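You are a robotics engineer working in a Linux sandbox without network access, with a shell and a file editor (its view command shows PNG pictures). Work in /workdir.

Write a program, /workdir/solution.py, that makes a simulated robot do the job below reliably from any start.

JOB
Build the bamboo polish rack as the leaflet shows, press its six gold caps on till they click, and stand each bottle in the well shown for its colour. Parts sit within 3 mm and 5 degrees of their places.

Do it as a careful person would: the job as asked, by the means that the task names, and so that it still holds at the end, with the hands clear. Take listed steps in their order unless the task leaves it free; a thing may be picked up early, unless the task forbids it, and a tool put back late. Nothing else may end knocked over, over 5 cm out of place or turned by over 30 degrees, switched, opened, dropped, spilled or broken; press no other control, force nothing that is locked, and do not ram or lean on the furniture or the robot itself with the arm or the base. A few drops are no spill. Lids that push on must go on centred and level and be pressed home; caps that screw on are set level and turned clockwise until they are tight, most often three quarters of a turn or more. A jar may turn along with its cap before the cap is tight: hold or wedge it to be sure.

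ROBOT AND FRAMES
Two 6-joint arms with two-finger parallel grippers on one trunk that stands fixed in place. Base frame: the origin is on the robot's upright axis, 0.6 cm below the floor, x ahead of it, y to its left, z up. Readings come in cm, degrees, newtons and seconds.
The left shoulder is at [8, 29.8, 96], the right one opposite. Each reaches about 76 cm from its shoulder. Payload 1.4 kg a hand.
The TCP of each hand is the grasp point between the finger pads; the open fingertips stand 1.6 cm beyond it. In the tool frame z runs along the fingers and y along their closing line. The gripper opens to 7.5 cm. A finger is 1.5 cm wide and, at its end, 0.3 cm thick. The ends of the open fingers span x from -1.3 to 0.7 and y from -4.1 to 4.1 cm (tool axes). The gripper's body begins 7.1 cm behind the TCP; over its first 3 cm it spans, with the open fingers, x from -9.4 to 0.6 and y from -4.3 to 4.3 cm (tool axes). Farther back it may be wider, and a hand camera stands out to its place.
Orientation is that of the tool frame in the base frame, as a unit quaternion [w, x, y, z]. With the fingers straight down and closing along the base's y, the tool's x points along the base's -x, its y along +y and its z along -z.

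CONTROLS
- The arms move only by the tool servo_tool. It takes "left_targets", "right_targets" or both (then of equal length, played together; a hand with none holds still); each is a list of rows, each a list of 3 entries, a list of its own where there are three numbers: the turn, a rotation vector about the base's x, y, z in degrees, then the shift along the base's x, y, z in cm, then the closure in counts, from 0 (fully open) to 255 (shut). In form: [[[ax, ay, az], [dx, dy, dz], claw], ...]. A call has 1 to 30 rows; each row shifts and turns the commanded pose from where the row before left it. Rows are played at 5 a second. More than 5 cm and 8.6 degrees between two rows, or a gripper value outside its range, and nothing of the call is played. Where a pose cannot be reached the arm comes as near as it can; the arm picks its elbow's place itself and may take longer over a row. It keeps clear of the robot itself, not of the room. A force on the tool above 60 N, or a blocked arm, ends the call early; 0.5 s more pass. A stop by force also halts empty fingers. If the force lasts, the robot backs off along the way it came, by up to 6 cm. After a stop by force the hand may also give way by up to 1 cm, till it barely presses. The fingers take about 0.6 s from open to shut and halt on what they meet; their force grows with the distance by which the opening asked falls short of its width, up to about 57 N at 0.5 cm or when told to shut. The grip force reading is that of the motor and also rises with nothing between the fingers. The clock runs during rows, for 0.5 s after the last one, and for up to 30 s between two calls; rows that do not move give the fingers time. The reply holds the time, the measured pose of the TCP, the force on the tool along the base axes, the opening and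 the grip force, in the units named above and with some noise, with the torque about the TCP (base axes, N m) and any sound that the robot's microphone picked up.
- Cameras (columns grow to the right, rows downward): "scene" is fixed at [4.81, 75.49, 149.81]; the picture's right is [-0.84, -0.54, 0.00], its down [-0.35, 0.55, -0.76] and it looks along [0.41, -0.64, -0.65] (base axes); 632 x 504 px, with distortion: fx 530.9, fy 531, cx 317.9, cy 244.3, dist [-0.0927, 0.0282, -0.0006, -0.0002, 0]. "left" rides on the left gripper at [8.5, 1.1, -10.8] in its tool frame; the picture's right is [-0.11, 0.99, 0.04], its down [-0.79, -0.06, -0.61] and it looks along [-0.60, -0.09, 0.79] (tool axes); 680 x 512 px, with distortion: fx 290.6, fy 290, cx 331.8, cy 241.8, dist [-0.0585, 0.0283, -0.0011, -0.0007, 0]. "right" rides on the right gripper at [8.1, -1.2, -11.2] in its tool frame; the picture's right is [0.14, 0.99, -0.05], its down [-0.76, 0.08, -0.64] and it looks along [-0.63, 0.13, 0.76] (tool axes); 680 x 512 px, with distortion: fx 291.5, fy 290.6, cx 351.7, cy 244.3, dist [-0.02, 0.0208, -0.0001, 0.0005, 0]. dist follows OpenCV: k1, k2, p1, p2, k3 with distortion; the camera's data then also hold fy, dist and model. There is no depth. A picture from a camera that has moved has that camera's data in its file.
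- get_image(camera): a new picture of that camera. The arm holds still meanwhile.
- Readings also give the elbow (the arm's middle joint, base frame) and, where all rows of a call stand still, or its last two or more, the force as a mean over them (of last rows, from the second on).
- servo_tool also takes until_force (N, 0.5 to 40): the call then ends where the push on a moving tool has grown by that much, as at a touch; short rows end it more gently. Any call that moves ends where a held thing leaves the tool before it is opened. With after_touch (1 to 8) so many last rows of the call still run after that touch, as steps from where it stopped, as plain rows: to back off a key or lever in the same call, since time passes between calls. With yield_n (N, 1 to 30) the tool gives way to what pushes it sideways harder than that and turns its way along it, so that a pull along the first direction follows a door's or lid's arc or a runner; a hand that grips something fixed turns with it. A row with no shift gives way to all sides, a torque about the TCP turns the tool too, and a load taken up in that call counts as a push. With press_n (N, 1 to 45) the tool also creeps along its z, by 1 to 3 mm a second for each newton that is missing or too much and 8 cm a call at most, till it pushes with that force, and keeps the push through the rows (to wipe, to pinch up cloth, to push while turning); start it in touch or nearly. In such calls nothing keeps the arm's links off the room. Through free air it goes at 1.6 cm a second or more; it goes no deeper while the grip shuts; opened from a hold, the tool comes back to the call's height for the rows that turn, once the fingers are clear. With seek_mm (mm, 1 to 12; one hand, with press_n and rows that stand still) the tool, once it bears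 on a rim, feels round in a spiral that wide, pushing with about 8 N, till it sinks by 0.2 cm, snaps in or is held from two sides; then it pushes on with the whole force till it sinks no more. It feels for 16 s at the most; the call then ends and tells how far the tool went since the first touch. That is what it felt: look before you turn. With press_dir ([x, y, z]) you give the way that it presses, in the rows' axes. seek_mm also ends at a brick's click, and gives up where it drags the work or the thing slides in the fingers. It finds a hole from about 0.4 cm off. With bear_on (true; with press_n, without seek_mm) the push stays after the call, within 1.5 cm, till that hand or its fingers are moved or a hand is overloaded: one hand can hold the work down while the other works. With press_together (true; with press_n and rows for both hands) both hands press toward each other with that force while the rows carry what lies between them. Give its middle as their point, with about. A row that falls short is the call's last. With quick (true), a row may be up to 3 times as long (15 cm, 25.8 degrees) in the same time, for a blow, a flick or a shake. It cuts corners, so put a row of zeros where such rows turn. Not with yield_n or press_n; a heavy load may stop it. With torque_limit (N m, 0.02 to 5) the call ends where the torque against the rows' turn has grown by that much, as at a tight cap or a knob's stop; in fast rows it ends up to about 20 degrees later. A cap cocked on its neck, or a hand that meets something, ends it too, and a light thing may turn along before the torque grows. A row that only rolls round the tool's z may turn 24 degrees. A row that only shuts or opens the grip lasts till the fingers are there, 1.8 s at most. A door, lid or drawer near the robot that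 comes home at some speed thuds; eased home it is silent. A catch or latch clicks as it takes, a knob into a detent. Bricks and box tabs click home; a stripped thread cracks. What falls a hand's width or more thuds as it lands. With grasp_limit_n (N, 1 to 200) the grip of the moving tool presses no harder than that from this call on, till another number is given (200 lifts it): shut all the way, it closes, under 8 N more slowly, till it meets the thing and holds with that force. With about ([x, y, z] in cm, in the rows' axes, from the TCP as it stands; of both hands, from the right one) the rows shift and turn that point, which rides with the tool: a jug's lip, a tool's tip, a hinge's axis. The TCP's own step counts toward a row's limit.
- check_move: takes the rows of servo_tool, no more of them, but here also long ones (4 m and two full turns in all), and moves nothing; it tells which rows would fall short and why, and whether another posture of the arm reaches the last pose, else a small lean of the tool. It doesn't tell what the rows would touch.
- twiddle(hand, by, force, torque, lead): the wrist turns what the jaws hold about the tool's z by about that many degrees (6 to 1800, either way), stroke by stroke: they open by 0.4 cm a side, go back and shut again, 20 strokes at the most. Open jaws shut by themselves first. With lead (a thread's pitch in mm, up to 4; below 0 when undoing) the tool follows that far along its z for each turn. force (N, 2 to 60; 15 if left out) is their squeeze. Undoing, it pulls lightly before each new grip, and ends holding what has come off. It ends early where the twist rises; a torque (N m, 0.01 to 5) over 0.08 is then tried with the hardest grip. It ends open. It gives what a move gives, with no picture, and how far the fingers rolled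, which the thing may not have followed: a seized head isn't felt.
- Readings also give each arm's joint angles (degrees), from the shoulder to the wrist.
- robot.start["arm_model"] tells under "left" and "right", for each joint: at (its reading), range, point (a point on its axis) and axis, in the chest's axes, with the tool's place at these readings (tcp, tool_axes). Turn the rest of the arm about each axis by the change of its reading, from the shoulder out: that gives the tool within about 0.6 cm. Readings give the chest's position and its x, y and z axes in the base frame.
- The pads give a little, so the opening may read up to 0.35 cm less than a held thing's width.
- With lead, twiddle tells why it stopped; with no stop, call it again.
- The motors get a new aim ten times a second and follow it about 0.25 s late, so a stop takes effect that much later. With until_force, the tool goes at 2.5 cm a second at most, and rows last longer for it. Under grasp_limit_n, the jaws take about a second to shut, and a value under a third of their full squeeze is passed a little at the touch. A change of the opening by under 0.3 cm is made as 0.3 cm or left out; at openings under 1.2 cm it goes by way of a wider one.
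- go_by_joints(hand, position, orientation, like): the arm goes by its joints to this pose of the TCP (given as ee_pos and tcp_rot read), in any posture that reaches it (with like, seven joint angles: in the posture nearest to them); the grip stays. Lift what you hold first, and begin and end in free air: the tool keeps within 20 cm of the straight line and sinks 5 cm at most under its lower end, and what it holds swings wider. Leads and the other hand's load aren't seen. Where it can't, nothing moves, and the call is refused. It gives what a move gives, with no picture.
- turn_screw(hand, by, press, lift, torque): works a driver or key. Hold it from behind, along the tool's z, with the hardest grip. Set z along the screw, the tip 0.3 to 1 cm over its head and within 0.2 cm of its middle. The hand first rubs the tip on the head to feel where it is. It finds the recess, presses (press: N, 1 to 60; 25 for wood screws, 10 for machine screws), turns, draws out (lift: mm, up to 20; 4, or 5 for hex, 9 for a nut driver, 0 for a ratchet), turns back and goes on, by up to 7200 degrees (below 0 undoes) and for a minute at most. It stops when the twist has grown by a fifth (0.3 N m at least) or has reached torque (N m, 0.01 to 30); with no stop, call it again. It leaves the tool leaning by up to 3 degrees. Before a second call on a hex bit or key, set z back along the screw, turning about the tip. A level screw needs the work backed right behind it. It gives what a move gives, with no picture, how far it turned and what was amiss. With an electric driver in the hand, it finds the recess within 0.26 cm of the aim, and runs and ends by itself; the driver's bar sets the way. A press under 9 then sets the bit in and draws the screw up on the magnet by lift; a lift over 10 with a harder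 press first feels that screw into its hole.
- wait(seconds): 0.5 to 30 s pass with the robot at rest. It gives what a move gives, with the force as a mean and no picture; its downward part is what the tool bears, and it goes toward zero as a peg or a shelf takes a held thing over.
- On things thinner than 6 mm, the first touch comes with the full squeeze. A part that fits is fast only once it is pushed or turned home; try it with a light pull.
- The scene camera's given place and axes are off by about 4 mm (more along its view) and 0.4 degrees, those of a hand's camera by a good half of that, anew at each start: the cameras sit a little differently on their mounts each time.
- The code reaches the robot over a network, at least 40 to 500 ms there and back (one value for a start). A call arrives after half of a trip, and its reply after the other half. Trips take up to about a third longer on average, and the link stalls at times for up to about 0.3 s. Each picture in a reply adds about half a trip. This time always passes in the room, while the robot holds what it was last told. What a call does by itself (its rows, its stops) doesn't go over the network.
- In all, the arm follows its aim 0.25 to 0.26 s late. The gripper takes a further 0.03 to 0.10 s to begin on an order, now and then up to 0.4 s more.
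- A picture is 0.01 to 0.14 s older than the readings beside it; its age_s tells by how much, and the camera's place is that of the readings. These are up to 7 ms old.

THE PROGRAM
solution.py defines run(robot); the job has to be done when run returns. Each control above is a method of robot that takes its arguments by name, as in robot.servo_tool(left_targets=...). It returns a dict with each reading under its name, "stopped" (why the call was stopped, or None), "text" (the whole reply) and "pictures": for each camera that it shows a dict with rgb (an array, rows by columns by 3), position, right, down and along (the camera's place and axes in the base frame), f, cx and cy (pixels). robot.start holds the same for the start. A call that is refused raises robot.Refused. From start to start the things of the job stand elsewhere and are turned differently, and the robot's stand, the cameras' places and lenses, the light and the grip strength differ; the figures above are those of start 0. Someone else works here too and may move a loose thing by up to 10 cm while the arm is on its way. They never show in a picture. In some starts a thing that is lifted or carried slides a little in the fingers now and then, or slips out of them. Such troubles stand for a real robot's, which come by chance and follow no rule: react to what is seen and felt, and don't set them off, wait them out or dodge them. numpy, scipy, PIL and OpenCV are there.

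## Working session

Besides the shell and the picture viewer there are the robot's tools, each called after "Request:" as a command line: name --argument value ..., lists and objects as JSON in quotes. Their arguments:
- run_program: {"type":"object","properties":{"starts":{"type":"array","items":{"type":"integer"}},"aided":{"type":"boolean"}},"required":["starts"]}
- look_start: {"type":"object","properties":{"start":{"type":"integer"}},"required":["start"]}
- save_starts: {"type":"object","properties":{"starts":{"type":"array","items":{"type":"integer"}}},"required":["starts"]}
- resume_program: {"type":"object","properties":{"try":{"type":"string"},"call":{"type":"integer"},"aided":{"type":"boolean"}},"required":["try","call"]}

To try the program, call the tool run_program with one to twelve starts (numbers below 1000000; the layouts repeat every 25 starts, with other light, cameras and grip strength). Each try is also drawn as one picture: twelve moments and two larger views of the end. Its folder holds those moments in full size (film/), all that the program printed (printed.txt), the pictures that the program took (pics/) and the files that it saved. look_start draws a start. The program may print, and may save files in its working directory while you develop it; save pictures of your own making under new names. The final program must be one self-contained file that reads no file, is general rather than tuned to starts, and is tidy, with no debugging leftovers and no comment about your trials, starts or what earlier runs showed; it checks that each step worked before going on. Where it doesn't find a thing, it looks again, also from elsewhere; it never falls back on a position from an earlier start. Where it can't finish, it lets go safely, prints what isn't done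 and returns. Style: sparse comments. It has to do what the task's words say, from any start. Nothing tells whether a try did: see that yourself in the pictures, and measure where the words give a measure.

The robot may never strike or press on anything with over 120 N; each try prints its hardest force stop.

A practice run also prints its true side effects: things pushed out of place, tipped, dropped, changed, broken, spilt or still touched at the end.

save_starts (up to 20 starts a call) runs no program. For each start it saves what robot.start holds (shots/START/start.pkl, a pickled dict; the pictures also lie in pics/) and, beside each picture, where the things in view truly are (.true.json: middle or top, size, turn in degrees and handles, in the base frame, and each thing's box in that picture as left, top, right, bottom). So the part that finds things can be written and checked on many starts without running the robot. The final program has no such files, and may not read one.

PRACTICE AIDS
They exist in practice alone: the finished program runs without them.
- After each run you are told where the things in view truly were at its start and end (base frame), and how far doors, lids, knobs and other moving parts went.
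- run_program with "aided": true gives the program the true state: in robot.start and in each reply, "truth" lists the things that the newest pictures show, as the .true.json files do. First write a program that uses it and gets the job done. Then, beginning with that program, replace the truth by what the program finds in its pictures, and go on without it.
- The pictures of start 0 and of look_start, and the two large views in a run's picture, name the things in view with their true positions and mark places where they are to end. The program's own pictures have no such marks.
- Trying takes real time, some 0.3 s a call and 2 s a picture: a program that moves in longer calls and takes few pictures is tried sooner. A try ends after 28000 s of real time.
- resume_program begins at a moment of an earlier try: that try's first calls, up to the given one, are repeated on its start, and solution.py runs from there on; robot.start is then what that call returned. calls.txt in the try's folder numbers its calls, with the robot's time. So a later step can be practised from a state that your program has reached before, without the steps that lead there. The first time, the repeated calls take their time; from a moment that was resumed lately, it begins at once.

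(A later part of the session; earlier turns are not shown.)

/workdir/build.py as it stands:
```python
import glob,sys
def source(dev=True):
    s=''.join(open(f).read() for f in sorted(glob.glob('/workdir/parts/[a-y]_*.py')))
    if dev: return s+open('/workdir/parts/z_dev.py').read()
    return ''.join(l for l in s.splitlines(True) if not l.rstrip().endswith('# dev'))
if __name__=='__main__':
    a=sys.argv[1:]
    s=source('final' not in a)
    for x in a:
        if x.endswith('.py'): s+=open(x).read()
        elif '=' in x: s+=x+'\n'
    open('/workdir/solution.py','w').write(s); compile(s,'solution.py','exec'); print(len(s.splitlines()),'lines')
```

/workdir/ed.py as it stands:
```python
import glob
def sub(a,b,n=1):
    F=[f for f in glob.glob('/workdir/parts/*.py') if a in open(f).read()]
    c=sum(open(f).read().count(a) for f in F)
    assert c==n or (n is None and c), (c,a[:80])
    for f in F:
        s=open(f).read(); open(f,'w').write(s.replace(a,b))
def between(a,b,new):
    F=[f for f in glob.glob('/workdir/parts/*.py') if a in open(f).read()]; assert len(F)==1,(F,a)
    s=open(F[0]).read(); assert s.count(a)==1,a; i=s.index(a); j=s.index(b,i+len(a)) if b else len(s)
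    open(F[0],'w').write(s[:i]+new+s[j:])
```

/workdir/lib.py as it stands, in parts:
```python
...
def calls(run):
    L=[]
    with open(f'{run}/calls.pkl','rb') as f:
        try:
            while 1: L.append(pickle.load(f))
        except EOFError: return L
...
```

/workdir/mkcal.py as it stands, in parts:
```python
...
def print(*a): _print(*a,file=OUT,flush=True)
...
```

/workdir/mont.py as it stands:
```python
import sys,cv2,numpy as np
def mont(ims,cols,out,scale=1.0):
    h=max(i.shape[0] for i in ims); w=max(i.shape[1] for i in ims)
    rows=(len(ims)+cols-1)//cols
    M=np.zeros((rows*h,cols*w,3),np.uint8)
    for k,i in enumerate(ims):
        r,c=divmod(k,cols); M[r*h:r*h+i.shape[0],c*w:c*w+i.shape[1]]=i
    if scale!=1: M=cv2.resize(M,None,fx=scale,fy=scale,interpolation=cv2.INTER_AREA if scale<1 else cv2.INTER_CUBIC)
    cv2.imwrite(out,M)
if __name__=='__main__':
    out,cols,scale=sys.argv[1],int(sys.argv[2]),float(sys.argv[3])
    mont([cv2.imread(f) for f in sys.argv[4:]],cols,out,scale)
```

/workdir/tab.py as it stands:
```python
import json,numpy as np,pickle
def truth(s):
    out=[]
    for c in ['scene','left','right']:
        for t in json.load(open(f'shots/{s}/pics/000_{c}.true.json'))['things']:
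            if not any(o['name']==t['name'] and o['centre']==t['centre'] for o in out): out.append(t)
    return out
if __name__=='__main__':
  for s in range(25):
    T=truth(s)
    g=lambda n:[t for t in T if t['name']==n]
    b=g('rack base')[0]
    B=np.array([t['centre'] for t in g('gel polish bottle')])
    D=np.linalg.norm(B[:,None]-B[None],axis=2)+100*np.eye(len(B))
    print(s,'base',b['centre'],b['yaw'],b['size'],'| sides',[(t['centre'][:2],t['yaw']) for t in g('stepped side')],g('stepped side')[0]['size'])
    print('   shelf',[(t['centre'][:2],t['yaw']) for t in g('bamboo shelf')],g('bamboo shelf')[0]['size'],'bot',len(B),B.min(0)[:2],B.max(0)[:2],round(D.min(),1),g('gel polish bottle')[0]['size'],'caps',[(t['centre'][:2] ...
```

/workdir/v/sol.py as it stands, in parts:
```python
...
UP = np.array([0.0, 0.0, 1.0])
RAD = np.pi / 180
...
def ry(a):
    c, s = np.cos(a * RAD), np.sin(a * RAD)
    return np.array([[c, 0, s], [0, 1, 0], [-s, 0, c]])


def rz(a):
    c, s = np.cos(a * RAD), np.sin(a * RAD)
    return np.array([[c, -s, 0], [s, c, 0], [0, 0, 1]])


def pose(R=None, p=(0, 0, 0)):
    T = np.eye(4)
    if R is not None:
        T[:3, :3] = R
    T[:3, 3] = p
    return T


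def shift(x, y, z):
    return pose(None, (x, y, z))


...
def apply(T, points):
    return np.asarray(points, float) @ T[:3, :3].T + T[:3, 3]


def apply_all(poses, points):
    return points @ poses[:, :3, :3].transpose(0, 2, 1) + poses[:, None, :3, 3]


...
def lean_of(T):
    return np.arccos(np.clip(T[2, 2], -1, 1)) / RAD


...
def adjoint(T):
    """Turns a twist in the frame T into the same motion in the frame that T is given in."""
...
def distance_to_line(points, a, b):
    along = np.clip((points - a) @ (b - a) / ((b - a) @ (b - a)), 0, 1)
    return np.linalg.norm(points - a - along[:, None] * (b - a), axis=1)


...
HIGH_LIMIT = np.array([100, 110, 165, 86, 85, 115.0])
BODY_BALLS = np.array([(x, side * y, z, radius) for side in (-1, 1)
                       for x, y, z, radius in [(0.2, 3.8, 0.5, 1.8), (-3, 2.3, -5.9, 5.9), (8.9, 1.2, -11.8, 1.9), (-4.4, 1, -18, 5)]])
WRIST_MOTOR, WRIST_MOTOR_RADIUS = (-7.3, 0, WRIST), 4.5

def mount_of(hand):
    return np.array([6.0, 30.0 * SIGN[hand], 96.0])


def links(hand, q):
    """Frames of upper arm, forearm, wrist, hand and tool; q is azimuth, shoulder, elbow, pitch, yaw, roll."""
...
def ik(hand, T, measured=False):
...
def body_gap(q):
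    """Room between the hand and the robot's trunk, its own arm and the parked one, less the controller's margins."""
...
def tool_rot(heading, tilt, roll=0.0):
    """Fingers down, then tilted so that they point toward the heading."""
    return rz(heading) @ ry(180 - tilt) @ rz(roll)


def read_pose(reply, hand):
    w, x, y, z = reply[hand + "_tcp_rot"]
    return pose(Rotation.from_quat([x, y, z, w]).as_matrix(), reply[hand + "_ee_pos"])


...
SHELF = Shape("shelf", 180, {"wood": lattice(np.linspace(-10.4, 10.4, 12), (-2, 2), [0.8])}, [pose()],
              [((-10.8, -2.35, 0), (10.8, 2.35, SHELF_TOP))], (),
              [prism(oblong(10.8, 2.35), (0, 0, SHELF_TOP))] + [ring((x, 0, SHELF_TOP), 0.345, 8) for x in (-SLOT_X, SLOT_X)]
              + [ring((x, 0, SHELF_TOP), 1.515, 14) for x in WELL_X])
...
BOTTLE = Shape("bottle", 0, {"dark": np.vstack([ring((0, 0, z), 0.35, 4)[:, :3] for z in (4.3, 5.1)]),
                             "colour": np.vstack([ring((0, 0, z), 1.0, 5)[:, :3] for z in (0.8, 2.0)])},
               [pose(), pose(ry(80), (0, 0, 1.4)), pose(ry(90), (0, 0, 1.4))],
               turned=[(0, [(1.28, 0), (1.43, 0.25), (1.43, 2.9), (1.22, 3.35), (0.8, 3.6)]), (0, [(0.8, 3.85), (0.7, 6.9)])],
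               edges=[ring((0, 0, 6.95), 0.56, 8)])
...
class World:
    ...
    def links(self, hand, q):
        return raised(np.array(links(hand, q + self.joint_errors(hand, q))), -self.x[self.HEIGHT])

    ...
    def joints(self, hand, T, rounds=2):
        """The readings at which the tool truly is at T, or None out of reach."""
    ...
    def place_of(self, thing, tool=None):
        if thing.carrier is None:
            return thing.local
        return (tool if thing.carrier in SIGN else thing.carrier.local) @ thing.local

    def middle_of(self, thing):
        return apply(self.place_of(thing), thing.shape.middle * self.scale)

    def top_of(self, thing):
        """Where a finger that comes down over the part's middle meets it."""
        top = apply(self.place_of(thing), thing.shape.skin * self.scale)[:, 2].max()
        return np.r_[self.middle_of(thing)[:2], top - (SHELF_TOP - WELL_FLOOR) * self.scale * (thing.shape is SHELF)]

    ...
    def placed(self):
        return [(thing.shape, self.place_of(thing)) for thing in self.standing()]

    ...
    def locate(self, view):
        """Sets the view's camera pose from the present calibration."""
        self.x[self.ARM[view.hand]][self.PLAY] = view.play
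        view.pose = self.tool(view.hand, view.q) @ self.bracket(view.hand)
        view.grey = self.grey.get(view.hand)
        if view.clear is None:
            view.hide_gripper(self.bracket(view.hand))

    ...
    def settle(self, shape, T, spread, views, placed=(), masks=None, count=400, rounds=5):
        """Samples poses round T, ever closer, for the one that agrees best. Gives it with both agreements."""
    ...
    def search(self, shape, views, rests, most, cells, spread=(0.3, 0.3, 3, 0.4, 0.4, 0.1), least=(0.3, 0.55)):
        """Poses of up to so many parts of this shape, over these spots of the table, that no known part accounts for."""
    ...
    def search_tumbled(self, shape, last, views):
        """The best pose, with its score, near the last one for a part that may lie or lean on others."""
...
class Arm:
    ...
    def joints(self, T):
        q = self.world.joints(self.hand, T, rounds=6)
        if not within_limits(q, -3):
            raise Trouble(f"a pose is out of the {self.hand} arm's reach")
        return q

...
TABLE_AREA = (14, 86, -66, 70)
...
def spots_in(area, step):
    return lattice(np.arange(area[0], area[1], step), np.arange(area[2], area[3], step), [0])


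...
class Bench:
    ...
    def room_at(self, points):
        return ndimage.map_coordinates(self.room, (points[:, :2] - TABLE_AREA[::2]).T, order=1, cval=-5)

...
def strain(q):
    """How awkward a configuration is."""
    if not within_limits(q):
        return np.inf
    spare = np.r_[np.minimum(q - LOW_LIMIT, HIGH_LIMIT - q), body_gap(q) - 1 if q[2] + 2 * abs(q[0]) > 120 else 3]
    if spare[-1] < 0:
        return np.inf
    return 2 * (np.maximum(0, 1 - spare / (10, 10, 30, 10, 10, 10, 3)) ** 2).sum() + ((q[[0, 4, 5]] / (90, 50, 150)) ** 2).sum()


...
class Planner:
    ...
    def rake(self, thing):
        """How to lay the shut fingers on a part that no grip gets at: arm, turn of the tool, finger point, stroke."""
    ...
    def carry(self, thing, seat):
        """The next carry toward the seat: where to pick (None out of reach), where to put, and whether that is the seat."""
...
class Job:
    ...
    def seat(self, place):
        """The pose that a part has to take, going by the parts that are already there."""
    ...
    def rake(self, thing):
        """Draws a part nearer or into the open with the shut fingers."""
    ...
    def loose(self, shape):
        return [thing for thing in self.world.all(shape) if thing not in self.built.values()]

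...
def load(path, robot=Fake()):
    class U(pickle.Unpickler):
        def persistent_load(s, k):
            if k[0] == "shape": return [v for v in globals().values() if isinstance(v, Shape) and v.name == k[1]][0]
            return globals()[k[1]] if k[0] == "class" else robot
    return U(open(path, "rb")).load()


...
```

```bash
cd /workdir && cat > t63.py <<'E'
from lib import *
sol.note=lambda *a:None
for n in (403,461,489,582,639,658,679):
    b,th,views=load(f'runs/053_start111/state/{n}_search.pkl'); w=b.world
    last=w.middle_of(th)*(1,1,.3)
    cells=spots_in(TABLE_AREA,.4); cells=cells[b.room_at(cells)>-2.5]; cells=cells[np.linalg.norm(cells-last,axis=1)<18]
    for v in views: w.locate(v)
    f=w.search(BOTTLE,views,BOTTLE.rests,3,cells,(1.5,1.5,4,.6,.6,.1),(0.0,0.1))
    print(n,[(T[:3,3],round(lean_of(T)),round(float(s),2)) for T,s in f])
    T,_=w.search_tumbled(BOTTLE,w.place_of(th),views)[0]
    print('  tumbled',T[:3,3],lean_of(T).round(),round(_,2))
    yaw=np.arctan2(T[1,2],T[0,2])/RAD
    for lean,z in ((80,1.4),(90,1.43),(95,1.6),(100,1.9),(104,2.1)):
        U=pose(rz(yaw)@ry(lean),(T[0,3],T[1,3],z*w.scale)); A=adjoint(pose(U[:3,:3].T))*(0.1,0.1,4,.5,.5,.02)
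        U,p,e=w.settle(BOTTLE,U,A@A.T,views,w.placed(),None,300,6); print('   ',lean,U[:3,3],round(p,2),round(e,2))
E
timeout 550 python3 t63.py
```

```text
403 [(array([28.97, 30.68,  1.17]), 91, 1.03), (array([44.18, 20.16,  0.1 ]), 0, 0.69), (array([45.34, 26.62, -0.04]), 2, 0.67)]
  tumbled [28.89 30.73  1.69] 104.0 1.03
    80 [28.73 30.65  1.29] 0.7 0.56
    90 [28.86 30.69  1.34] 0.46 0.74
    95 [28.91 30.67  1.5 ] 0.7 0.68
    100 [28.83 30.7   1.78] 0.61 0.66
    104 [28.82 30.7   1.93] 0.71 0.63
461 [(array([43.72, 22.09,  0.1 ]), 2, 0.72), (array([22.47, 24.02,  1.37]), 91, 0.59)]
  tumbled [33.23 32.48  1.6 ] 108.0 1.11
    80 [32.96 32.49  1.3 ] 0.38 0.47
    90 [33.16 32.52  1.36] 0.41 0.82
    95 [33.31 32.42  1.48] 0.71 0.58
    100 [33.45 32.48  1.76] 0.8 0.54
    104 [33.17 32.52  1.94] 0.53 0.66
489 [(array([23.88, 29.71,  1.25]), 91, 0.76), (array([45.15, 13.34,  1.29]), 79, 0.75), (array([44.31, 23.66,  1.33]), 90, 0.73)]
  tumbled [33.48 32.66  1.57] 103.0 1.13
    80 [33.33 32.65  1.31] 0.38 0.56
    90 [33.36 32.62  1.33] 0.29 0.84
    95 [33.42 32.72  1.47] 0.58 0.7
    100 [33.35 32.64  1.74] 0.58 0.7
    104 [33.3  32.67  1.95] 0.67 0.63
582 [(array([54.03, 30.14,  1.24]), 81, 0.75), (array([44.66, 22.79,  1.09]), 90, 0.72), (array([45.27, 20.4 ,  0.14]), 1, 0.69)]
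  tumbled [33.89 32.73  1.56] 102.0 1.15
    80 [33.65 32.6   1.29] 0.67 0.47
    90 [33.87 32.68  1.31] 0.29 0.85
    95 [33.91 32.67  1.47] 0.58 0.76
    100 [33.82 32.74  1.76] 0.56 0.7
    104 [33.78 32.72  1.92] 0.77 0.61
639 [(array([44.47, 22.8 ,  1.22]), 91, 0.71), (array([44.09, 19.1 ,  1.26]), 80, 0.68), (array([44.  , 27.22,  1.34]), 79, 0.59)]
  tumbled [34.8  33.98  1.36] 88.0 1.12
    80 [34.69 33.98  1.28] 0.48 0.54
    90 [34.75 33.97  1.36] 0.76 0.61
    95 [34.74 34.16  1.51] 0.96 0.55
    100 [34.74 34.15  1.73] 0.67 0.67
    104 [34.73 34.04  1.94] 0.77 0.61
658 [(array([29.12, 28.24,  1.4 ]), 92, 0.92), (array([14.35, 35.53,  1.29]), 81, 0.58)]
  tumbled [28.3  28.31  2.24] 103.0 1.06
    80 [28.69 28.35  1.32] 0.97 0.47
    90 [28.83 28.31  1.32] 0.97 0.51
    95 [28.71 28.2   1.5 ] 0.89 0.56
    100 [28.52 28.21  1.79] 0.81 0.58
    104 [28.28 28.35  1.97] 0.89 0.53
679 [(array([28.73, 28.29,  1.38]), 91, 0.91), (array([50.13, 28.79,  1.24]), 79, 0.68), (array([43.69, 21.37,  1.26]), 82, 0.67)]
  tumbled [28.78 28.24  1.39] 92.0 0.92
    80 [28.48 28.25  1.29] 0.81 0.31
    90 [28.73 28.23  1.33] 0.89 0.46
    95 [28.91 28.22  1.49] 0.89 0.46
    100 [29.   28.21  1.77] 0.89 0.41
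    104 [29.1  28.49  1.98] 0.89 0.39
```

```bash
cd /workdir && cat parts/c_view.py; cat t45.py
```

```text
# ---------------------------------------------------------------- pictures

class View:
    """One picture from a hand camera, with the joint readings that it was taken at."""

    def __init__(self, hand, picture, q, width):
        self.hand, self.q, self.width = hand, q, width
        self.focal = np.array([picture["f"], picture.get("fy", picture["f"])])
        self.centre = np.array([picture["cx"], picture["cy"]])
        self.dist = np.array(picture.get("dist", np.zeros(5)), float)
        self.rgb = np.asarray(picture["rgb"], np.uint8)
        self.size = np.array(self.rgb.shape[1::-1])
        self.play = np.zeros(6)
        self.pose = self.clear = self.barely_clear = self.grey = None
        self.cache, self.fits = {}, {}

    def project(self, points):
        """Pixels of points given in the camera's frame."""
        z = np.maximum(points[..., 2], 0.05)
        x, y = points[..., 0] / z, points[..., 1] / z
        r = np.minimum(x * x + y * y, 4)
        k1, k2, p1, p2 = self.dist[:4]
        gain = 1 + k1 * r + k2 * r * r + np.clip(2 * (p1 * y + p2 * x), -0.1, 0.1)
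        return np.stack([x * gain + p2 * r, y * gain + p1 * r], -1) * self.focal + self.centre

    def pixels(self, points):
        return self.project(apply(inv(self.pose), points))

    def rays(self, uv):
        camera = np.array([[self.focal[0], 0, self.centre[0]], [0, self.focal[1], self.centre[1]], [0, 0, 1]])
        flat = cv2.undistortPoints(np.asarray(uv, float).reshape(-1, 1, 2), camera, self.dist)[:, 0]
        return np.c_[flat, np.ones(len(flat))]

    def cover(self, hulls, grow):
        """Mask of convex pieces given in the camera's frame."""
        mask = np.zeros(self.rgb.shape[:2], np.uint8)
        for hull in hulls:
            if hull[:, 2].min() > 1:
                cv2.fillConvexPoly(mask, cv2.convexHull(self.project(hull).round().astype(np.int32)), 1)
        return cv2.dilate(mask, np.ones((2 * grow + 1, 2 * grow + 1), np.uint8)) > 0

    def hide_gripper(self, camera_in_tool):
        pieces = finger_pieces(self.width) + [lattice((-8, -0.5), (-4, 4), (-10, -14))]
        uncovered = ~self.cover([apply(inv(camera_in_tool), piece) for piece in pieces], 0)
        margin = cv2.distanceTransform(np.pad(uncovered[1:-1, 1:-1], 1).astype(np.uint8), cv2.DIST_C, 3)
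        self.clear, self.barely_clear = margin > 4, margin > 1

    def at(self, image, uv, *layer):
        column, row = (np.clip(uv[..., k] + 0.5, 0, self.size[k] - 1).astype(int) for k in (0, 1))
        return image[(*layer, row, column)]

    def kept(self, key, make):
        if key not in self.cache:
            self.cache[key] = make()
        return self.cache[key]

    @functools.lru_cache(1)
    def smooth(self):
        return cv2.GaussianBlur(self.rgb.astype(np.float32), (0, 0), 0.7)

    @functools.lru_cache(1)
    def gilding(self):
        """The picture without its grey, in which gold stands out from the table and from shadows."""
        return cv2.transform(self.smooth(), np.tile((0.9, 0, -0.9 * np.exp(self.grey[0] + self.grey[1])), (3, 1)))

    def tones(self):
        """Logarithms of red to green, green to blue and brightness."""
        r, g, b = cv2.split(np.log(self.smooth() + 4))
        return np.dstack([r - g, g - b, np.maximum(np.maximum(r, g), b)])

    def paint(self, name):
        """1 where the picture shows that paint, -1 where it doesn't, 0 where the gripper is in the way."""
        def make():
            red, yellow, light = cv2.split(self.tones() - self.grey.astype(np.float32))
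            tint = np.hypot(red, yellow)
            dark = (light < -0.6) & (tint < 0.25 - 0.15 * np.minimum(light + 1, 0))
            if name == "wood":
                match = (red > 0.03) & (red < 0.55) & (yellow > 0.2) & (red + yellow > 0.36) & (yellow > 0.9 * red)
            elif name == "dark":
                # From overhead, a bottle's coloured top hides its black cap.
                below = ring((0, 0, -100), 48, 24)[:, :3] @ self.pose[:3, :3]
                return (2 * dark.astype(np.int8) - 1) * (self.clear & (dark | ~self.cover([np.maximum(below, (-999, -999, 5))], 0)))
            elif name == "table":
                match = (tint < 0.13) & (light > -0.55) & (light < 0.35)
            else:
                match = ~dark
            return (2 * match.astype(np.int8) - 1) * self.clear
        return self.kept(name, make)

    def votes(self, name, points, mask):
        uv = self.pixels(points)
        return self.at(self.paint(name), uv).astype(int) * self.at(mask, uv)

    def edge_distances(self, golden):
        """For six directions of an edge's normal, the distance to the nearest such edge."""
        def make():
            dx, dy = (cv2.Sobel(self.gilding() if golden else self.smooth(), cv2.CV_32F, *order) for order in ((1, 0), (0, 1)))
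            rows, columns = np.nonzero(cv2.Canny(dx.astype(np.int16), dy.astype(np.int16), 35, 70, L2gradient=True))
            dx, dy = dx[rows, columns], dy[rows, columns]
            angle = np.arctan2(2 * (dx * dy).sum(1), (dx * dx - dy * dy).sum(1)) / 2 / RAD
            maps = np.ones((6, *self.rgb.shape[:2]), np.uint8)
            for k, layer in enumerate(maps):
                alike = np.abs(wrap(angle - 30 * k, 180)) < 27
                layer[rows[alike], columns[alike]] = 0
                layer[:] = np.minimum(4 * cv2.distanceTransform(layer, cv2.DIST_L2, 3), 255)
            return maps
        return self.kept(("edges", golden), make)

    def find_edges(self, uv, normal, reach, golden):
        """Offset along each normal to the most likely edge within reach, and whether there is one."""
        steps = np.arange(-np.ceil(reach.max()) - 1, np.ceil(reach.max()) + 1.01, 0.5)
        spots = uv[:, None] + steps[:, None] * normal[:, None]
        image, profile = self.gilding() if golden else self.smooth(), 0
        for aside in (-1.2, 0, 1.2):
            spot = (spots + aside * (normal[:, None, ::-1] * (1, -1))).astype(np.float32)
            profile = profile + cv2.remap(image, spot, None, cv2.INTER_CUBIC, borderMode=cv2.BORDER_REPLICATE) / 3
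        slope = np.linalg.norm(profile[:, 2:] - profile[:, :-2], axis=2)
        before, here, after, steps = slope[:, :-2], slope[:, 1:-1], slope[:, 2:], steps[2:-2]
        peak = (here >= before) & (here > after) & (here > 6) & (np.abs(steps) <= reach[:, None])
        score = peak * np.minimum(here, 25) * np.exp(-0.5 * (steps / (0.6 * reach[:, None])) ** 2)
        best = np.arange(len(uv)), score.argmax(1)
        bend = np.minimum(before[best] - 2 * here[best] + after[best], -1e-6)
        return steps[best[1]] + np.clip(0.25 * (before[best] - after[best]) / bend, -0.5, 0.5), score[best] > 0
from lib import *
import re
sol.note=lambda *a:None
F=[sorted(glob.glob(r+'/state/*sweep.pkl')) for r in sorted(glob.glob('runs/04[3-9]*')+glob.glob('runs/05*'))]
F=[f[0] for f in F if f]
for f in F[int(sys.argv[1])::int(sys.argv[2])]:
    run=f.split('/state')[0]; t=time.time()
    b,views=load(f); b.learn_table_colour(views); ok=b.find_base(views) and b.find_kit(views)
    old=np.array([[float(x) for x in m.split()] for m in re.findall(r' found \w+ \[([^\]]*)\]',open(run+'/out.txt').read())])
    new=np.array([t.local[:3,3] for t in b.world.things[1:]])
    print(run,ok,[len(b.world.all(s)) for s in KIT],np.linalg.norm((new[:,None]-old)[...,:2],axis=2).min(1).max().round(2) if len(old) and len(new) else '',round(time.time()-t),flush=True)
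```

```bash
cd /workdir && cat > e1.py <<'E'
from ed import *
sub('''                # From overhead, a bottle's coloured top hides its black cap.
''','''                # A bottle's black cap glints, and from overhead its coloured top hides it.
                dark = cv2.morphologyEx(dark.astype(np.uint8), cv2.MORPH_CLOSE, np.ones((6, 6), np.uint8)[1:, 1:]) > 0
''')
sub("np.ones((6, 6), np.uint8)[1:, 1:]","np.ones((7, 7), np.uint8)")
E
python3 e1.py; sed -i 's/for lean,z in .*/for lean,z in ((90,1.43),(100,1.9)):/' t63.py; timeout 550 python3 t63.py
```

```text
403 [(array([28.85, 30.67,  1.39]), 90, 1.23), (array([44.42, 19.8 , -0.02]), 1, 0.68), (array([43.9 , 23.78,  1.12]), 82, 0.68)]
  tumbled [28.85 30.67  1.58] 94.0 1.25
    90 [28.87 30.64  1.35] 0.97 0.74
    100 [28.84 30.76  1.75] 0.89 0.67
461 [(array([33.15, 32.43,  1.42]), 90, 1.34), (array([43.72, 22.09,  0.1 ]), 2, 0.72), (array([45.04, 24.  , -0.09]), 1, 0.64)]
  tumbled [33.17 32.44  1.4 ] 90.0 1.36
    90 [33.2  32.41  1.34] 0.97 0.85
    100 [33.2  32.49  1.76] 0.97 0.72
489 [(array([33.39, 32.66,  1.39]), 91, 1.32), (array([45.04, 13.36,  1.37]), 80, 0.76), (array([44.28, 23.32,  1.36]), 90, 0.71)]
  tumbled [33.39 32.67  1.42] 91.0 1.33
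    90 [33.37 32.63  1.32] 0.97 0.84
    100 [33.35 32.64  1.76] 0.97 0.7
582 [(array([33.87, 32.7 ,  1.4 ]), 91, 1.33), (array([44.66, 22.79,  1.09]), 90, 0.72), (array([45.28, 20.39,  0.1 ]), 1, 0.69)]
  tumbled [33.87 32.7   1.39] 91.0 1.34
    90 [33.87 32.68  1.32] 0.97 0.84
    100 [33.82 32.74  1.76] 0.97 0.7
639 [(array([34.79, 34.03,  1.32]), 91, 1.32), (array([45.66, 22.1 , -0.  ]), 3, 0.71), (array([43.43, 19.75,  1.28]), 80, 0.67)]
  tumbled [34.79 34.03  1.36] 91.0 1.32
    90 [34.77 34.02  1.32] 0.97 0.83
    100 [34.77 34.01  1.77] 0.97 0.68
658 [(array([28.76, 28.15,  1.31]), 89, 1.12), (array([24.07, 30.1 ,  1.22]), 79, 0.6), (array([14.35, 35.53,  1.29]), 81, 0.58)]
  tumbled [28.71 28.13  1.43] 89.0 1.14
    90 [28.77 28.07  1.33] 0.65 0.78
    100 [28.53 28.29  1.77] 0.89 0.55
679 [(array([28.74, 28.25,  1.27]), 90, 0.91), (array([50.21, 28.76,  1.27]), 79, 0.69), (array([45.4 , 20.81, -0.1 ]), 2, 0.67)]
  tumbled [28.79 28.27  2.94] 108.0 0.94
    90 [28.74 28.24  1.33] 0.89 0.46
    100 [28.99 28.29  1.76] 0.89 0.42
```

```bash
cd /workdir; cat t33.py; cat > t64.py <<'E'
from lib import *
from t33 import ok,oth
import t33
print([k for k in vars(t33) if isinstance(vars(t33)[k],list) and k not in vars(sol)])
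E
python3 t64.py | tail -5
```

```text
from lib import *
import re
D=pickle.load(open('runs/037_start10/probe.pkl','rb'))
job=load('runs/021_start10/state/195_step.pkl')[0]; w=job.world
ok=[];bad=[];oth=[]
for h,Ts,t in D:
    m=re.search(r'short: row ([\d, ]+) \(',t); S=set(int(x)-1 for x in m.group(1).split(',')) if m else set()
    body='body' in t
    for i,T in enumerate(Ts):
        q=ik(h,T)
        if i not in S: ok.append((h,q))
        elif body and i==min(S) and i>0: bad.append((h,q))
        elif not body and i>0 and i-1 not in S and i>min(S) and len(Ts)-1 in S: bad.append((h,q))
        elif not body and i==min(S): oth.append((h,q))
print(len(ok),len(bad),len(oth))
def pts(h,q):
    u,f,wr,pa,to=links(h,q)
    P=np.array([f[:3,3],apply(f,(0,0,FOREARM/2)),wr[:3,3],pa[:3,3],apply(pa,(0,0,6)),apply(to,(-4.4,0,-7.5)),to[:3,3],apply(to,w.brackets[h][:3,3])])
    P[:,1]*=SIGN[h]; return P
if __name__=='__main__':
  for h,q in sorted(bad,key=lambda b:pts(*b)[3,1])[::4]:
    P=pts(h,q); print(h[0],q.round(0),'wr',P[2].round(0),'pa',P[3].round(0),'tcp',P[6].round(0),'cam',P[7].round(0))
6063 184 141
['D', 'ok', 'bad', 'oth', 'Ts']
```

```bash
cd /workdir && cat > t64.py <<'E'
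from lib import *
from t33 import ok,bad
def terms(q):
    upper, fore, wrist, _, tool = links("left", q)
    points, mount = np.vstack([apply(tool, BODY_BALLS[:, :3]), apply(wrist, WRIST_MOTOR)]), mount_of("left")
    x, y, z = (points - mount).T
    trunk = np.linalg.norm(np.maximum([x - 9.8, np.abs(z + 13.9) - 3.1], 0), axis=0)
    parked = np.linalg.norm(np.maximum([x - 30, 58.5 - np.abs(y), -1 - z], 0), axis=0)
    column = distance_to_line(points, mount - 12 * UP, mount + 0.6 * UP) - 5.6
    own = distance_to_line(points, upper[:3, 3], fore[:3, 3]) - 3
    G=np.array([trunk, parked, column, own]) - np.r_[BODY_BALLS[:, 3], WRIST_MOTOR_RADIUS]
    return G,tool
for name,L in (('ok',ok),('bad',bad)):
    rows=[]
    for h,q in L:
        G,tool=terms(q); i,j=np.unravel_index(G.argmin(),G.shape)
        if i==0 and (G.min()<0.3 or name=='bad'): rows.append((j%4,G.min(),*(-tool[0,:3]),tool[2,3]))
    print(name); print(np.array(sorted(rows)))
# real
rows=[]
for run in ['017_start10','018_start10','020_start10','021_start10']:
    for n,name,kw,r in calls('runs/'+run):
        if name=='servo_tool':
            q=ik('right',read_pose(r,'right'),True); G,tool=terms(q); i,j=np.unravel_index(G.argmin(),G.shape)
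            if G.min()<0.3: rows.append((i,j%4,G.min(),*(-tool[0,:3]),tool[2,3]))
print(np.array(rows))
E
python3 t64.py
```

```text
6063 184 141
ok
[[ 0.   -0.49  0.97  0.19 -0.17 86.54]
 [ 0.   -0.45  0.99  0.1   0.   84.53]
 [ 0.   -0.44  0.94  0.   -0.34 86.75]
 [ 0.   -0.41  0.29 -0.96 -0.06 86.97]
 [ 0.   -0.31  0.51 -0.64  0.57 84.69]
 [ 0.   -0.23  0.66 -0.42 -0.63 87.28]
 [ 0.   -0.15 -0.23  0.97  0.04 86.97]
 [ 0.   -0.15  0.23  0.94  0.27 85.2 ]
 [ 0.   -0.1  -0.44  0.9  -0.03 86.85]
 [ 0.   -0.06  0.59 -0.74  0.32 83.22]
 [ 0.   -0.04  0.75 -0.67  0.03 87.33]
 [ 0.   -0.04  0.75 -0.67  0.03 87.33]
 [ 0.   -0.04  0.75 -0.67  0.03 87.33]
 [ 0.   -0.04  0.75 -0.67  0.03 87.33]
 [ 0.   -0.03  0.65  0.66 -0.39 86.59]
 [ 0.   -0.02  0.48  0.77 -0.42 86.72]
 [ 0.    0.    0.61  0.01 -0.79 89.22]
 [ 0.    0.03  0.93 -0.25 -0.26 88.4 ]
 [ 0.    0.05  0.61  0.01 -0.79 89.22]
 [ 0.    0.09  0.51 -0.64  0.57 84.69]
 [ 0.    0.1   0.97  0.19 -0.17 86.54]
 [ 0.    0.1   0.65  0.5  -0.57 88.32]
 [ 0.    0.11  0.32 -0.95  0.02 85.67]
 [ 0.    0.16  0.95 -0.22 -0.22 84.6 ]
 [ 0.    0.17  0.59  0.68  0.44 79.81]
 [ 0.    0.18  0.94 -0.35 -0.01 82.12]
 [ 0.    0.24  0.51 -0.64  0.57 84.69]
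 [ 0.    0.25  0.99  0.1   0.   84.53]
 [ 0.    0.26  0.09  0.99  0.05 86.13]
 [ 0.    0.29  0.23  0.94  0.27 85.2 ]
 [ 0.    0.3   0.65  0.5  -0.57 88.32]
 [ 1.   -1.45  0.26  0.73 -0.63 80.62]
 [ 1.   -1.39 -0.    0.98 -0.17 79.03]
 [ 1.   -1.13  0.98  0.05 -0.2  79.13]
 [ 1.   -1.07 -0.1  -0.91 -0.41 82.72]
 [ 1.   -0.93  1.    0.05  0.06 79.87]
 [ 1.   -0.9  -0.05  1.    0.   80.02]
 [ 1.   -0.89  0.99  0.13 -0.09 81.  ]
 [ 1.   -0.87  0.92 -0.22 -0.34 80.19]
 [ 1.   -0.77 -0.27 -0.96  0.03 79.16]
 [ 1.   -0.69 -0.93  0.36 -0.06 83.81]
 [ 1.   -0.66  0.11  0.96  0.24 77.53]
 [ 1.   -0.65  0.16  0.99 -0.   77.16]
 [ 1.   -0.63 -0.82  0.57  0.09 83.03]
 [ 1.   -0.62 -0.28  0.82 -0.51 85.33]
 [ 1.   -0.6   1.   -0.03 -0.01 78.72]
 [ 1.   -0.54  0.11  0.98  0.17 77.73]
 [ 1.   -0.52 -0.89  0.45  0.1  83.37]
 [ 1.   -0.48  0.98  0.05 -0.2  79.13]
 [ 1.   -0.48  0.99  0.15 -0.04 79.23]
 [ 1.   -0.4   0.96  0.26 -0.08 81.52]
 [ 1.   -0.38 -0.1  -0.91 -0.41 82.72]
 [ 1.   -0.28  0.92 -0.22 -0.34 80.19]
 [ 1.   -0.27 -0.    0.98 -0.17 79.03]
 [ 1.   -0.27  0.53 -0.85  0.01 79.47]
 [ 1.   -0.14 -0.58  0.81  0.11 82.56]
 [ 1.   -0.14  0.95  0.33  0.03 77.87]
 [ 1.   -0.1  -0.84  0.51 -0.16 84.37]
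 [ 1.   -0.09 -0.93  0.36 -0.06 83.81]
 [ 1.   -0.06  0.58 -0.81  0.01 78.45]
 [ 1.   -0.06  0.92 -0.34 -0.19 85.06]
 [ 1.   -0.02  0.96 -0.13 -0.25 86.04]
 [ 1.   -0.01  1.   -0.04 -0.04 82.48]
 [ 1.    0.02  0.91  0.42 -0.02 77.4 ]
 [ 1.    0.04  0.47  0.56 -0.68 84.82]
 [ 1.    0.09  0.89 -0.46  0.04 77.52]
 [ 1.    0.1   0.46 -0.76 -0.47 84.38]
 [ 1.    0.12 -0.51  0.86  0.06 83.87]
 [ 1.    0.13  0.74  0.34 -0.58 84.59]
 [ 1.    0.15  0.3   0.95  0.07 77.01]
 [ 1.    0.16  0.13  0.99  0.11 79.27]
 [ 1.    0.16  0.98  0.05 -0.2  79.13]
 [ 1.    0.26 -0.22  0.98 -0.03 84.83]
 [ 1.    0.27 -0.05  1.    0.   80.02]
 [ 1.    0.27  0.85 -0.52  0.12 77.31]
 [ 1.    0.28  0.71  0.7  -0.07 78.53]
 [ 1.    0.29  0.96 -0.13 -0.25 86.04]
 [ 2.   -1.44  0.53  0.63 -0.56 78.12]
 [ 2.   -1.3   0.44 -0.83 -0.34 78.89]
 [ 2.   -1.07  0.48  0.82 -0.3  83.63]
 [ 2.   -0.88  0.53  0.63 -0.56 78.12]
 [ 2.   -0.74  0.24  0.93 -0.27 85.72]
 [ 2.   -0.73  0.63  0.62 -0.46 78.21]
 [ 2.   -0.73  0.63  0.62 -0.46 78.21]
 [ 2.   -0.73  0.63  0.62 -0.46 78.21]
 [ 2.   -0.68  0.63  0.62 -0.46 78.21]
 [ 2.   -0.67  0.2  -0.62 -0.76 85.45]
 [ 2.   -0.62  0.77  0.48 -0.42 81.55]
 [ 2.   -0.61  0.32  0.54 -0.78 79.43]
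 [ 2.   -0.53  0.26  0.73 -0.63 80.62]
 [ 2.   -0.4   0.26  0.73 -0.63 80.62]
 [ 2.   -0.4   0.48  0.82 -0.3  83.63]
 [ 2.   -0.4   0.88 -0.28 -0.38 78.77]
 [ 2.   -0.32  0.73  0.55 -0.41 78.55]
 [ 2.   -0.32  0.73  0.55 -0.41 78.55]
 [ 2.   -0.32  0.73  0.55 -0.41 78.55]
 [ 2.   -0.32  0.73  0.55 -0.41 78.55]
 [ 2.   -0.27  0.44 -0.83 -0.34 78.89]
 [ 2.   -0.24  0.93 -0.25  0.27 77.59]
 [ 2.   -0.21  0.24  0.93 -0.27 85.72]
 [ 2.   -0.21  0.73  0.55 -0.41 78.55]
 [ 2.   -0.2   0.75  0.2  -0.63 80.43]
 [ 2.   -0.11  0.61 -0.72 -0.32 79.14]
 [ 2.   -0.11  0.61 -0.72 -0.32 79.14]
 [ 2.   -0.09  0.85  0.39 -0.36 78.71]
 [ 2.   -0.09  0.85  0.39 -0.36 78.71]
 [ 2.   -0.09  0.85  0.39 -0.36 78.71]
 [ 2.   -0.09  0.85  0.39 -0.36 78.71]
 [ 2.   -0.09  0.61 -0.72 -0.32 79.14]
 [ 2.    0.05  0.45 -0.31 -0.84 82.38]
 [ 2.    0.1   0.32  0.54 -0.78 79.43]
 [ 2.    0.12  0.43  0.82 -0.38 85.68]
 [ 2.    0.12  0.71 -0.67 -0.24 77.34]
 [ 2.    0.14  0.86  0.47 -0.22 83.82]
 [ 2.    0.14  0.86  0.47 -0.22 83.82]
 [ 2.    0.14  0.86  0.47 -0.22 83.82]
 [ 2.    0.14  0.86  0.47 -0.22 83.82]
 [ 2.    0.16  0.53  0.63 -0.56 78.12]
 [ 2.    0.22  0.32 -0.84 -0.44 80.14]
 [ 2.    0.26  0.85  0.39 -0.36 78.71]
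 [ 2.    0.26  0.26  0.73 -0.63 80.62]
 [ 2.    0.28  0.47 -0.23 -0.85 84.81]]
bad
[[ 0.   -1.16  0.99  0.1   0.   84.53]
 [ 0.   -1.13  0.59 -0.74  0.32 83.22]
 [ 0.   -1.11  0.94  0.   -0.34 86.75]
 [ 0.   -1.1   0.32 -0.95  0.02 85.67]
 [ 0.   -1.09  0.97  0.19 -0.17 86.54]
 [ 0.   -1.08  0.66 -0.42 -0.63 87.28]
 [ 0.   -1.03 -0.23  0.97  0.04 86.97]
 [ 0.   -1.03  0.05  0.99  0.11 85.72]
 [ 0.   -0.92  0.25 -0.96  0.11 83.3 ]
 [ 0.   -0.87  0.94 -0.35 -0.01 82.12]
 [ 0.   -0.85  0.09  0.99  0.05 86.13]
 [ 0.   -0.8   0.94 -0.34 -0.07 86.86]
 [ 0.   -0.73  0.29 -0.96 -0.06 86.97]
 [ 0.   -0.72  0.51 -0.64  0.57 84.69]
 [ 0.   -0.68  0.18 -0.96 -0.22 85.94]
 [ 0.   -0.66  0.97 -0.11  0.22 86.55]
 [ 0.   -0.64 -0.44  0.9  -0.03 86.85]
 [ 0.   -0.58  0.86  0.47 -0.22 83.82]
 [ 0.   -0.56  0.65  0.66 -0.39 86.59]
 [ 0.   -0.54  0.23  0.94  0.27 85.2 ]
 [ 0.   -0.48  0.59  0.68  0.44 79.81]
 [ 0.   -0.39  0.93 -0.37 -0.   82.64]
 [ 0.   -0.38  0.95 -0.22 -0.22 84.6 ]
 [ 0.   -0.18 -0.86  0.51  0.05 86.98]
 [ 0.   -0.04  0.75 -0.67  0.03 87.33]
 [ 0.    0.01  0.35  0.84 -0.42 86.01]
 [ 0.    0.06  0.65  0.5  -0.57 88.32]
 [ 0.    1.37 -0.54 -0.84  0.02 89.08]
 [ 0.    3.59 -0.04  0.65 -0.76 93.78]
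 [ 0.    7.8   0.59  0.38 -0.71 96.09]
 [ 1.   -2.52  0.26  0.73 -0.63 80.62]
 [ 1.   -2.51 -0.    0.98 -0.17 79.03]
 [ 1.   -2.24  1.    0.05  0.06 79.87]
 [ 1.   -2.06 -0.05  1.    0.   80.02]
 [ 1.   -2.04  0.99  0.13 -0.09 81.  ]
 [ 1.   -1.99  0.11  0.96  0.24 77.53]
 [ 1.   -1.88  0.16  0.99 -0.   77.16]
 [ 1.   -1.87  1.   -0.03 -0.01 78.72]
 [ 1.   -1.78  0.98  0.05 -0.2  79.13]
 [ 1.   -1.72 -0.1  -0.91 -0.41 82.72]
 [ 1.   -1.61  0.53 -0.85  0.01 79.47]
 [ 1.   -1.49  0.99  0.15 -0.04 79.23]
 [ 1.   -1.46  0.92 -0.22 -0.34 80.19]
 [ 1.   -1.44 -0.27 -0.96  0.03 79.16]
 [ 1.   -1.42  0.96  0.26 -0.08 81.52]
 [ 1.   -1.4   0.11  0.98  0.17 77.73]
 [ 1.   -1.31  0.13  0.99  0.11 79.27]
 [ 1.   -1.3  -0.58  0.81  0.11 82.56]
 [ 1.   -1.23 -0.93  0.36 -0.06 83.81]
 [ 1.   -1.22  0.89 -0.46  0.04 77.52]
 [ 1.   -1.14  0.58 -0.81  0.01 78.45]
 [ 1.   -1.11 -0.82  0.57  0.09 83.03]
 [ 1.   -1.1   0.91  0.42 -0.02 77.4 ]
 [ 1.   -0.96  0.47  0.56 -0.68 84.82]
 [ 1.   -0.95  1.   -0.04 -0.04 82.48]
 [ 1.   -0.93 -0.28  0.82 -0.51 85.33]
 [ 1.   -0.88 -0.89  0.45  0.1  83.37]
 [ 1.   -0.86  0.3   0.95  0.07 77.01]
 [ 1.   -0.85  0.95  0.33  0.03 77.87]
 [ 1.   -0.8   0.73  0.55 -0.41 78.55]
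 [ 1.   -0.73 -0.84  0.51 -0.16 84.37]
 [ 1.   -0.7   0.44  0.9  -0.04 78.28]
 [ 1.   -0.62  0.71  0.7  -0.07 78.53]
 [ 1.   -0.53  0.92 -0.34 -0.19 85.06]
 [ 1.   -0.52  0.46 -0.76 -0.47 84.38]
 [ 1.   -0.51 -0.64  0.75  0.15 80.71]
 [ 1.   -0.51  0.6   0.8  -0.05 80.62]
 [ 1.   -0.51  0.53 -0.83  0.17 79.02]
 [ 1.   -0.5   0.34 -0.94  0.09 80.82]
 [ 1.   -0.48  0.85 -0.52  0.12 77.31]
 [ 1.   -0.44  0.44 -0.88  0.19 79.96]
 [ 1.   -0.43  0.61 -0.72 -0.32 79.14]
 [ 1.   -0.42 -0.51  0.86  0.06 83.87]
 [ 1.   -0.37  0.74  0.34 -0.58 84.59]
 [ 1.   -0.32  0.96 -0.13 -0.25 86.04]
 [ 1.   -0.14  0.74 -0.66 -0.12 83.11]
 [ 1.   -0.06  0.56  0.72 -0.41 84.09]
 [ 1.   -0.04  0.66  0.74 -0.1  81.45]
 [ 1.   -0.03 -0.22  0.98 -0.03 84.83]
 [ 1.    0.35  0.79  0.61  0.02 85.92]
 [ 1.    0.53 -0.38  0.85 -0.36 77.79]
 [ 1.    0.7  -0.74  0.68  0.02 79.8 ]
 [ 1.    0.89 -0.52 -0.43 -0.74 87.58]
 [ 2.   -1.66  0.77  0.48 -0.42 81.55]
 [ 2.   -1.44  0.53  0.63 -0.56 78.12]
 [ 2.   -1.34  0.2  -0.62 -0.76 85.45]
 [ 2.   -1.31  0.32  0.54 -0.78 79.43]
 [ 2.   -1.31  0.93 -0.25  0.27 77.59]
 [ 2.   -1.29  0.75  0.2  -0.63 80.43]
 [ 2.   -1.28  0.48  0.82 -0.3  83.63]
 [ 2.   -1.28  0.45 -0.31 -0.84 82.38]
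 [ 2.   -0.76  0.88 -0.28 -0.38 78.77]
 [ 2.   -0.73  0.63  0.62 -0.46 78.21]
 [ 2.   -0.53  0.47 -0.23 -0.85 84.81]
 [ 2.   -0.4   0.32 -0.84 -0.44 80.14]
 [ 2.   -0.37  0.43  0.82 -0.38 85.68]
 [ 2.   -0.26  0.71 -0.67 -0.24 77.34]
 [ 2.   -0.14  0.46 -0.46 -0.76 80.42]
 [ 2.   -0.09  0.85  0.39 -0.36 78.71]
 [ 2.    0.09  0.45 -0.24 -0.86 87.62]]
[[ 0.    1.   -0.74  0.   -1.   -0.09 80.1 ]
 [ 0.    1.   -0.72  0.   -1.   -0.09 80.16]
 [ 0.    1.   -0.19  0.   -1.   -0.1  76.36]
 [ 0.    1.   -0.36  0.   -1.   -0.09 76.39]
 [ 0.    1.   -0.43  0.   -1.   -0.09 76.32]
 [ 0.    1.   -0.55  0.   -1.   -0.1  79.85]
 [ 0.    1.   -0.62  0.   -1.   -0.08 80.17]
 [ 0.    1.   -0.37  0.   -1.   -0.09 76.37]
 [ 0.    1.   -0.36  0.   -1.   -0.09 76.36]
 [ 0.    1.   -0.24  0.   -1.   -0.1  79.91]
 [ 0.    1.   -0.41  0.   -1.   -0.08 80.02]
 [ 0.    1.   -0.16  0.   -1.   -0.09 76.49]
 [ 0.    1.   -0.26  0.   -1.   -0.09 76.44]
 [ 0.    1.   -0.18  0.   -1.   -0.09 79.9 ]]
```

```bash
cd /workdir && cat > t65.py <<'E'
from lib import *
from t33 import ok,bad
from scipy.optimize import least_squares
def prep(L):
    F=np.array([links('left',q) for h,q in L]); return F
def dline(P,a,b):
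    d=(b-a)[:,None]; t=np.clip(((P-a[:,None])*d).sum(2)/(d*d).sum(2),0,1); return np.linalg.norm(P-a[:,None]-t[...,None]*d,axis=2)
def gap(F,B):
    B=np.vstack([B,B*(1,-1,1,1)]); m=mount_of('left')
    P=np.concatenate([apply_all(F[:,4],B[:,:3]),apply_all(F[:,2],np.array([WRIST_MOTOR]))],1); r=np.r_[B[:,3],WRIST_MOTOR_RADIUS]
    x,y,z=(P-m).transpose(2,0,1)
    trunk=np.linalg.norm(np.maximum([x-9.8,np.abs(z+13.9)-3.1],0),axis=0)
    M=np.tile(m,(len(F),1))
    col=dline(P,M-12*UP,M+.6*UP)-5.6; own=dline(P,F[:,0,:3,3],F[:,1,:3,3])-3
    return (np.min([trunk,col,own],0)-r).min(1)
Fo,Fb=prep(ok),prep(bad)
B0=np.array([(0.2,3.8,.5,1.8),(-3,2.3,-5.9,5.9),(8.9,1.2,-11.8,1.9),(-4.4,1,-18,5)])
Fo=Fo[gap(Fo,B0)<3]; Fb=Fb[gap(Fb,B0)<3]
def show(B):
    o,b=gap(Fo,B),gap(Fb,B); print(B.round(1).tolist()); print(' ok lowest',np.sort(o)[:24]); print(' bad highest',np.sort(b)[::-1][:24])
show(B0)
for s0 in ([(-1,3.8,-6,3),(-6,3.8,-6,3)],[(-.5,4.5,-7,2.4),(-6.5,4.5,-7,2.4)],[(-2,3,-6,4),(-5,3,-6,4)]):
    s0=np.array(s0,float)
    mk=lambda p:np.vstack([B0[0],p.reshape(-1,4),B0[2:]])
    def res(p):
        B=mk(p); return np.r_[np.maximum(0,-gap(Fo,B)),1.5*np.maximum(0,gap(Fb,B)),.08*(p-s0.ravel())]
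    r=least_squares(res,s0.ravel(),loss='soft_l1'); print(r.cost); show(mk(r.x))
    print([gap(prep([(0,np.array(q,float))]),mk(r.x)) for q in ([8,-7,157,24,-2,-82],[-3,-9,157,27,-12,-94],[-13,-8,157,24,8,77])])
E
python3 t65.py
```

```text
6063 184 141
[[0.2, 3.8, 0.5, 1.8], [-3.0, 2.3, -5.9, 5.9], [8.9, 1.2, -11.8, 1.9], [-4.4, 1.0, -18.0, 5.0]]
 ok lowest [-3.45 -2.82 -2.67 -2.42 -2.11 -1.93 -1.61 -1.59 -1.54 -1.53 -1.45 -1.45 -1.44 -1.39 -1.34 -1.32 -1.3  -1.27 -1.13 -1.07 -1.07 -1.04 -0.99 -0.98]
 bad highest [ 1.37  0.89  0.89  0.82  0.7   0.53  0.35  0.23  0.09  0.09  0.06  0.01  0.01 -0.03 -0.04 -0.04 -0.06 -0.09 -0.11 -0.13 -0.14 -0.14 -0.18 -0.26]
29.820576765384555
[[0.2, 3.8, 0.5, 1.8], [-0.4, 4.9, -5.0, 2.3], [-6.0, 1.1, -7.4, 6.2], [8.9, 1.2, -11.8, 1.9], [-4.4, 1.0, -18.0, 5.0]]
 ok lowest [-3.45 -2.82 -2.67 -2.42 -2.11 -1.93 -1.61 -1.59 -1.54 -1.53 -1.45 -1.44 -1.34 -1.32 -1.3  -1.27 -1.07 -1.04 -0.99 -0.98 -0.88 -0.87 -0.85 -0.74]
 bad highest [ 1.37  0.89  0.82  0.59  0.59  0.33  0.27  0.24  0.24  0.13  0.1   0.09  0.09  0.08  0.06  0.05  0.03  0.01 -0.03 -0.04 -0.09 -0.11 -0.11 -0.13]
[array([1.]), array([0.83]), array([0.62])]
29.856462245535013
[[0.2, 3.8, 0.5, 1.8], [-0.6, 4.7, -5.1, 2.5], [-6.1, 0.7, -7.7, 6.5], [8.9, 1.2, -11.8, 1.9], [-4.4, 1.0, -18.0, 5.0]]
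 ok lowest [-3.45 -2.82 -2.67 -2.42 -2.11 -1.93 -1.61 -1.59 -1.54 -1.53 -1.45 -1.44 -1.34 -1.32 -1.3  -1.27 -1.07 -1.04 -0.99 -0.98 -0.88 -0.87 -0.85 -0.74]
 bad highest [ 1.37  0.89  0.82  0.59  0.59  0.34  0.28  0.25  0.24  0.17  0.15  0.11  0.09  0.09  0.07  0.06  0.03  0.01 -0.02 -0.04 -0.04 -0.09 -0.11 -0.11]
[array([0.95]), array([0.77]), array([0.56])]
30.173407442897872
[[0.2, 3.8, 0.5, 1.8], [-1.5, 3.8, -4.9, 3.6], [-6.0, 1.0, -7.4, 6.2], [8.9, 1.2, -11.8, 1.9], [-4.4, 1.0, -18.0, 5.0]]
 ok lowest [-3.45 -2.82 -2.67 -2.42 -2.11 -1.93 -1.61 -1.59 -1.54 -1.53 -1.45 -1.44 -1.34 -1.32 -1.3  -1.27 -1.07 -1.04 -0.99 -0.98 -0.88 -0.87 -0.85 -0.74]
 bad highest [ 1.37  0.89  0.82  0.62  0.59  0.42  0.38  0.28  0.23  0.09  0.09  0.06  0.03  0.02  0.01 -0.01 -0.04 -0.04 -0.09 -0.09 -0.09 -0.11 -0.11 -0.14]
[array([0.85]), array([0.64]), array([0.45])]
```

```bash
cd /workdir && cat > e1.py <<'E'
from ed import *
sub('''BODY_BALLS = np.array([(x, side * y, z, radius) for side in (-1, 1)
                       for x, y, z, radius in [(0.2, 3.8, 0.5, 1.8), (-3, 2.3, -5.9, 5.9), (8.9, 1.2, -11.8, 1.9), (-4.4, 1, -18, 5)]])
''','''BODY_BALLS = np.array([(x, side * y, z, radius) for side in (-1, 1) for x, y, z, radius in [
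    (0.2, 3.8, 0.5, 1.8), (-0.4, 4.9, -5, 2.3), (-6, 1.1, -7.4, 6.2), (8.9, 1.2, -11.8, 1.9), (-4.4, 1, -18, 5)]])
''')
sub('''body_gap(q) - 1 if q[2] + 2 * abs(q[0]) > 120 else 3]
    if spare[-1] < 0:''','''body_gap(q) - 1 if q[2] + 2 * abs(q[0]) > 120 else 3]
    if spare[-1] < -0.6:''')
E
python3 e1.py; cat > t57.py <<'E'
from lib import *
sol.note=lambda *a:None
job=load(sorted(glob.glob('runs/053_start110/state/*_step.pkl'))[-1])[0]; w=job.world; p=job.planner
th=min(job.loose(SHELF),key=job.remoteness); T0=th.local
for dx in (0,-.5,-1,-2,-3):
    th.local=shift(dx,0,0)@T0
    pick,put,final=p.carry(th,job.seat((SHELF,0)))
    print(dx,w.middle_of(th),pick and (pick.arm.hand,round(180-lean_of(pick.hold.tool)),pick.hold.point,pick.cost,final))
    if not pick:
        try: r=p.rake(th); print('  rake',180-lean_of(r[1]),r[3])
        except Trouble as e: print('  ',e)
th.local=shift(-2,0,0)@T0; arm=job.bench.arms['right']; top=w.top_of(th)
for roll in (0,90):
  for tilt in (-30,-20,-10,0,10,20):
    R=tool_rot(0,tilt,roll); q=w.joints('right',pose(R,top-R@np.array([.6,0,1.6])))
    print(roll,tilt,q,q is not None and body_gap(q))
E
python3 t57.py; ls runs/053_start110/state
```

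```text
0 [ 24.01 -31.68   0.55] ('right', 0, array([-4.73,  0.  ,  0.85]), np.float64(4.661421443801747), True)
-0.5 [ 23.51 -31.68   0.55] ('right', 12, array([0.  , 0.  , 1.23]), np.float64(3.488611046339304), False)
-1 [ 23.01 -31.68   0.55] ('left', 40, array([-7.09,  0.  ,  1.1 ]), np.float64(2.9433018835417104), False)
-2 [ 22.01 -31.68   0.55] None
  rake 0.0 [ 4.97 -0.52 -0.  ]
-3 [ 21.01 -31.68   0.55] None
   a shelf can't be reached
0 -30 [ -4.64  39.64 124.73  40.67   0.89  -4.4 ] 3.577593059208781
0 -20 [ -5.13  29.61 134.38  30.97   0.29  -5.17] 1.8979210171711824
0 -10 [ -5.81  19.5  144.03  21.37  -0.49  -6.04] 0.8811905657511065
0 0 [ -6.79   9.24 153.67  11.96  -1.54  -7.06] -0.5319968601601794
0 10 [ -8.23  -1.29 163.27   2.92  -3.01  -8.33] -2.474043123708372
0 20 None False
90 -30 [-17.61  30.12 133.8   40.04   7.5   74.33] 2.1849984537973848
90 -20 [-19.96  20.67 143.12  30.14   5.48  70.85] 0.9760681893511007
90 -10 [-23.24  11.5  152.28  20.38   2.66  66.78] -0.21537078762478412
90 0 [-27.87   2.95 161.15  10.78  -1.33  61.83] -1.6691352578335037
90 10 None False
90 20 None False
000_step.pkl
038_sweep.pkl
065_step.pkl
082_step.pkl
094_fit.pkl
099_step.pkl
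111_fit.pkl
116_step.pkl
117_step.pkl
118_step.pkl
119_end.pkl
```

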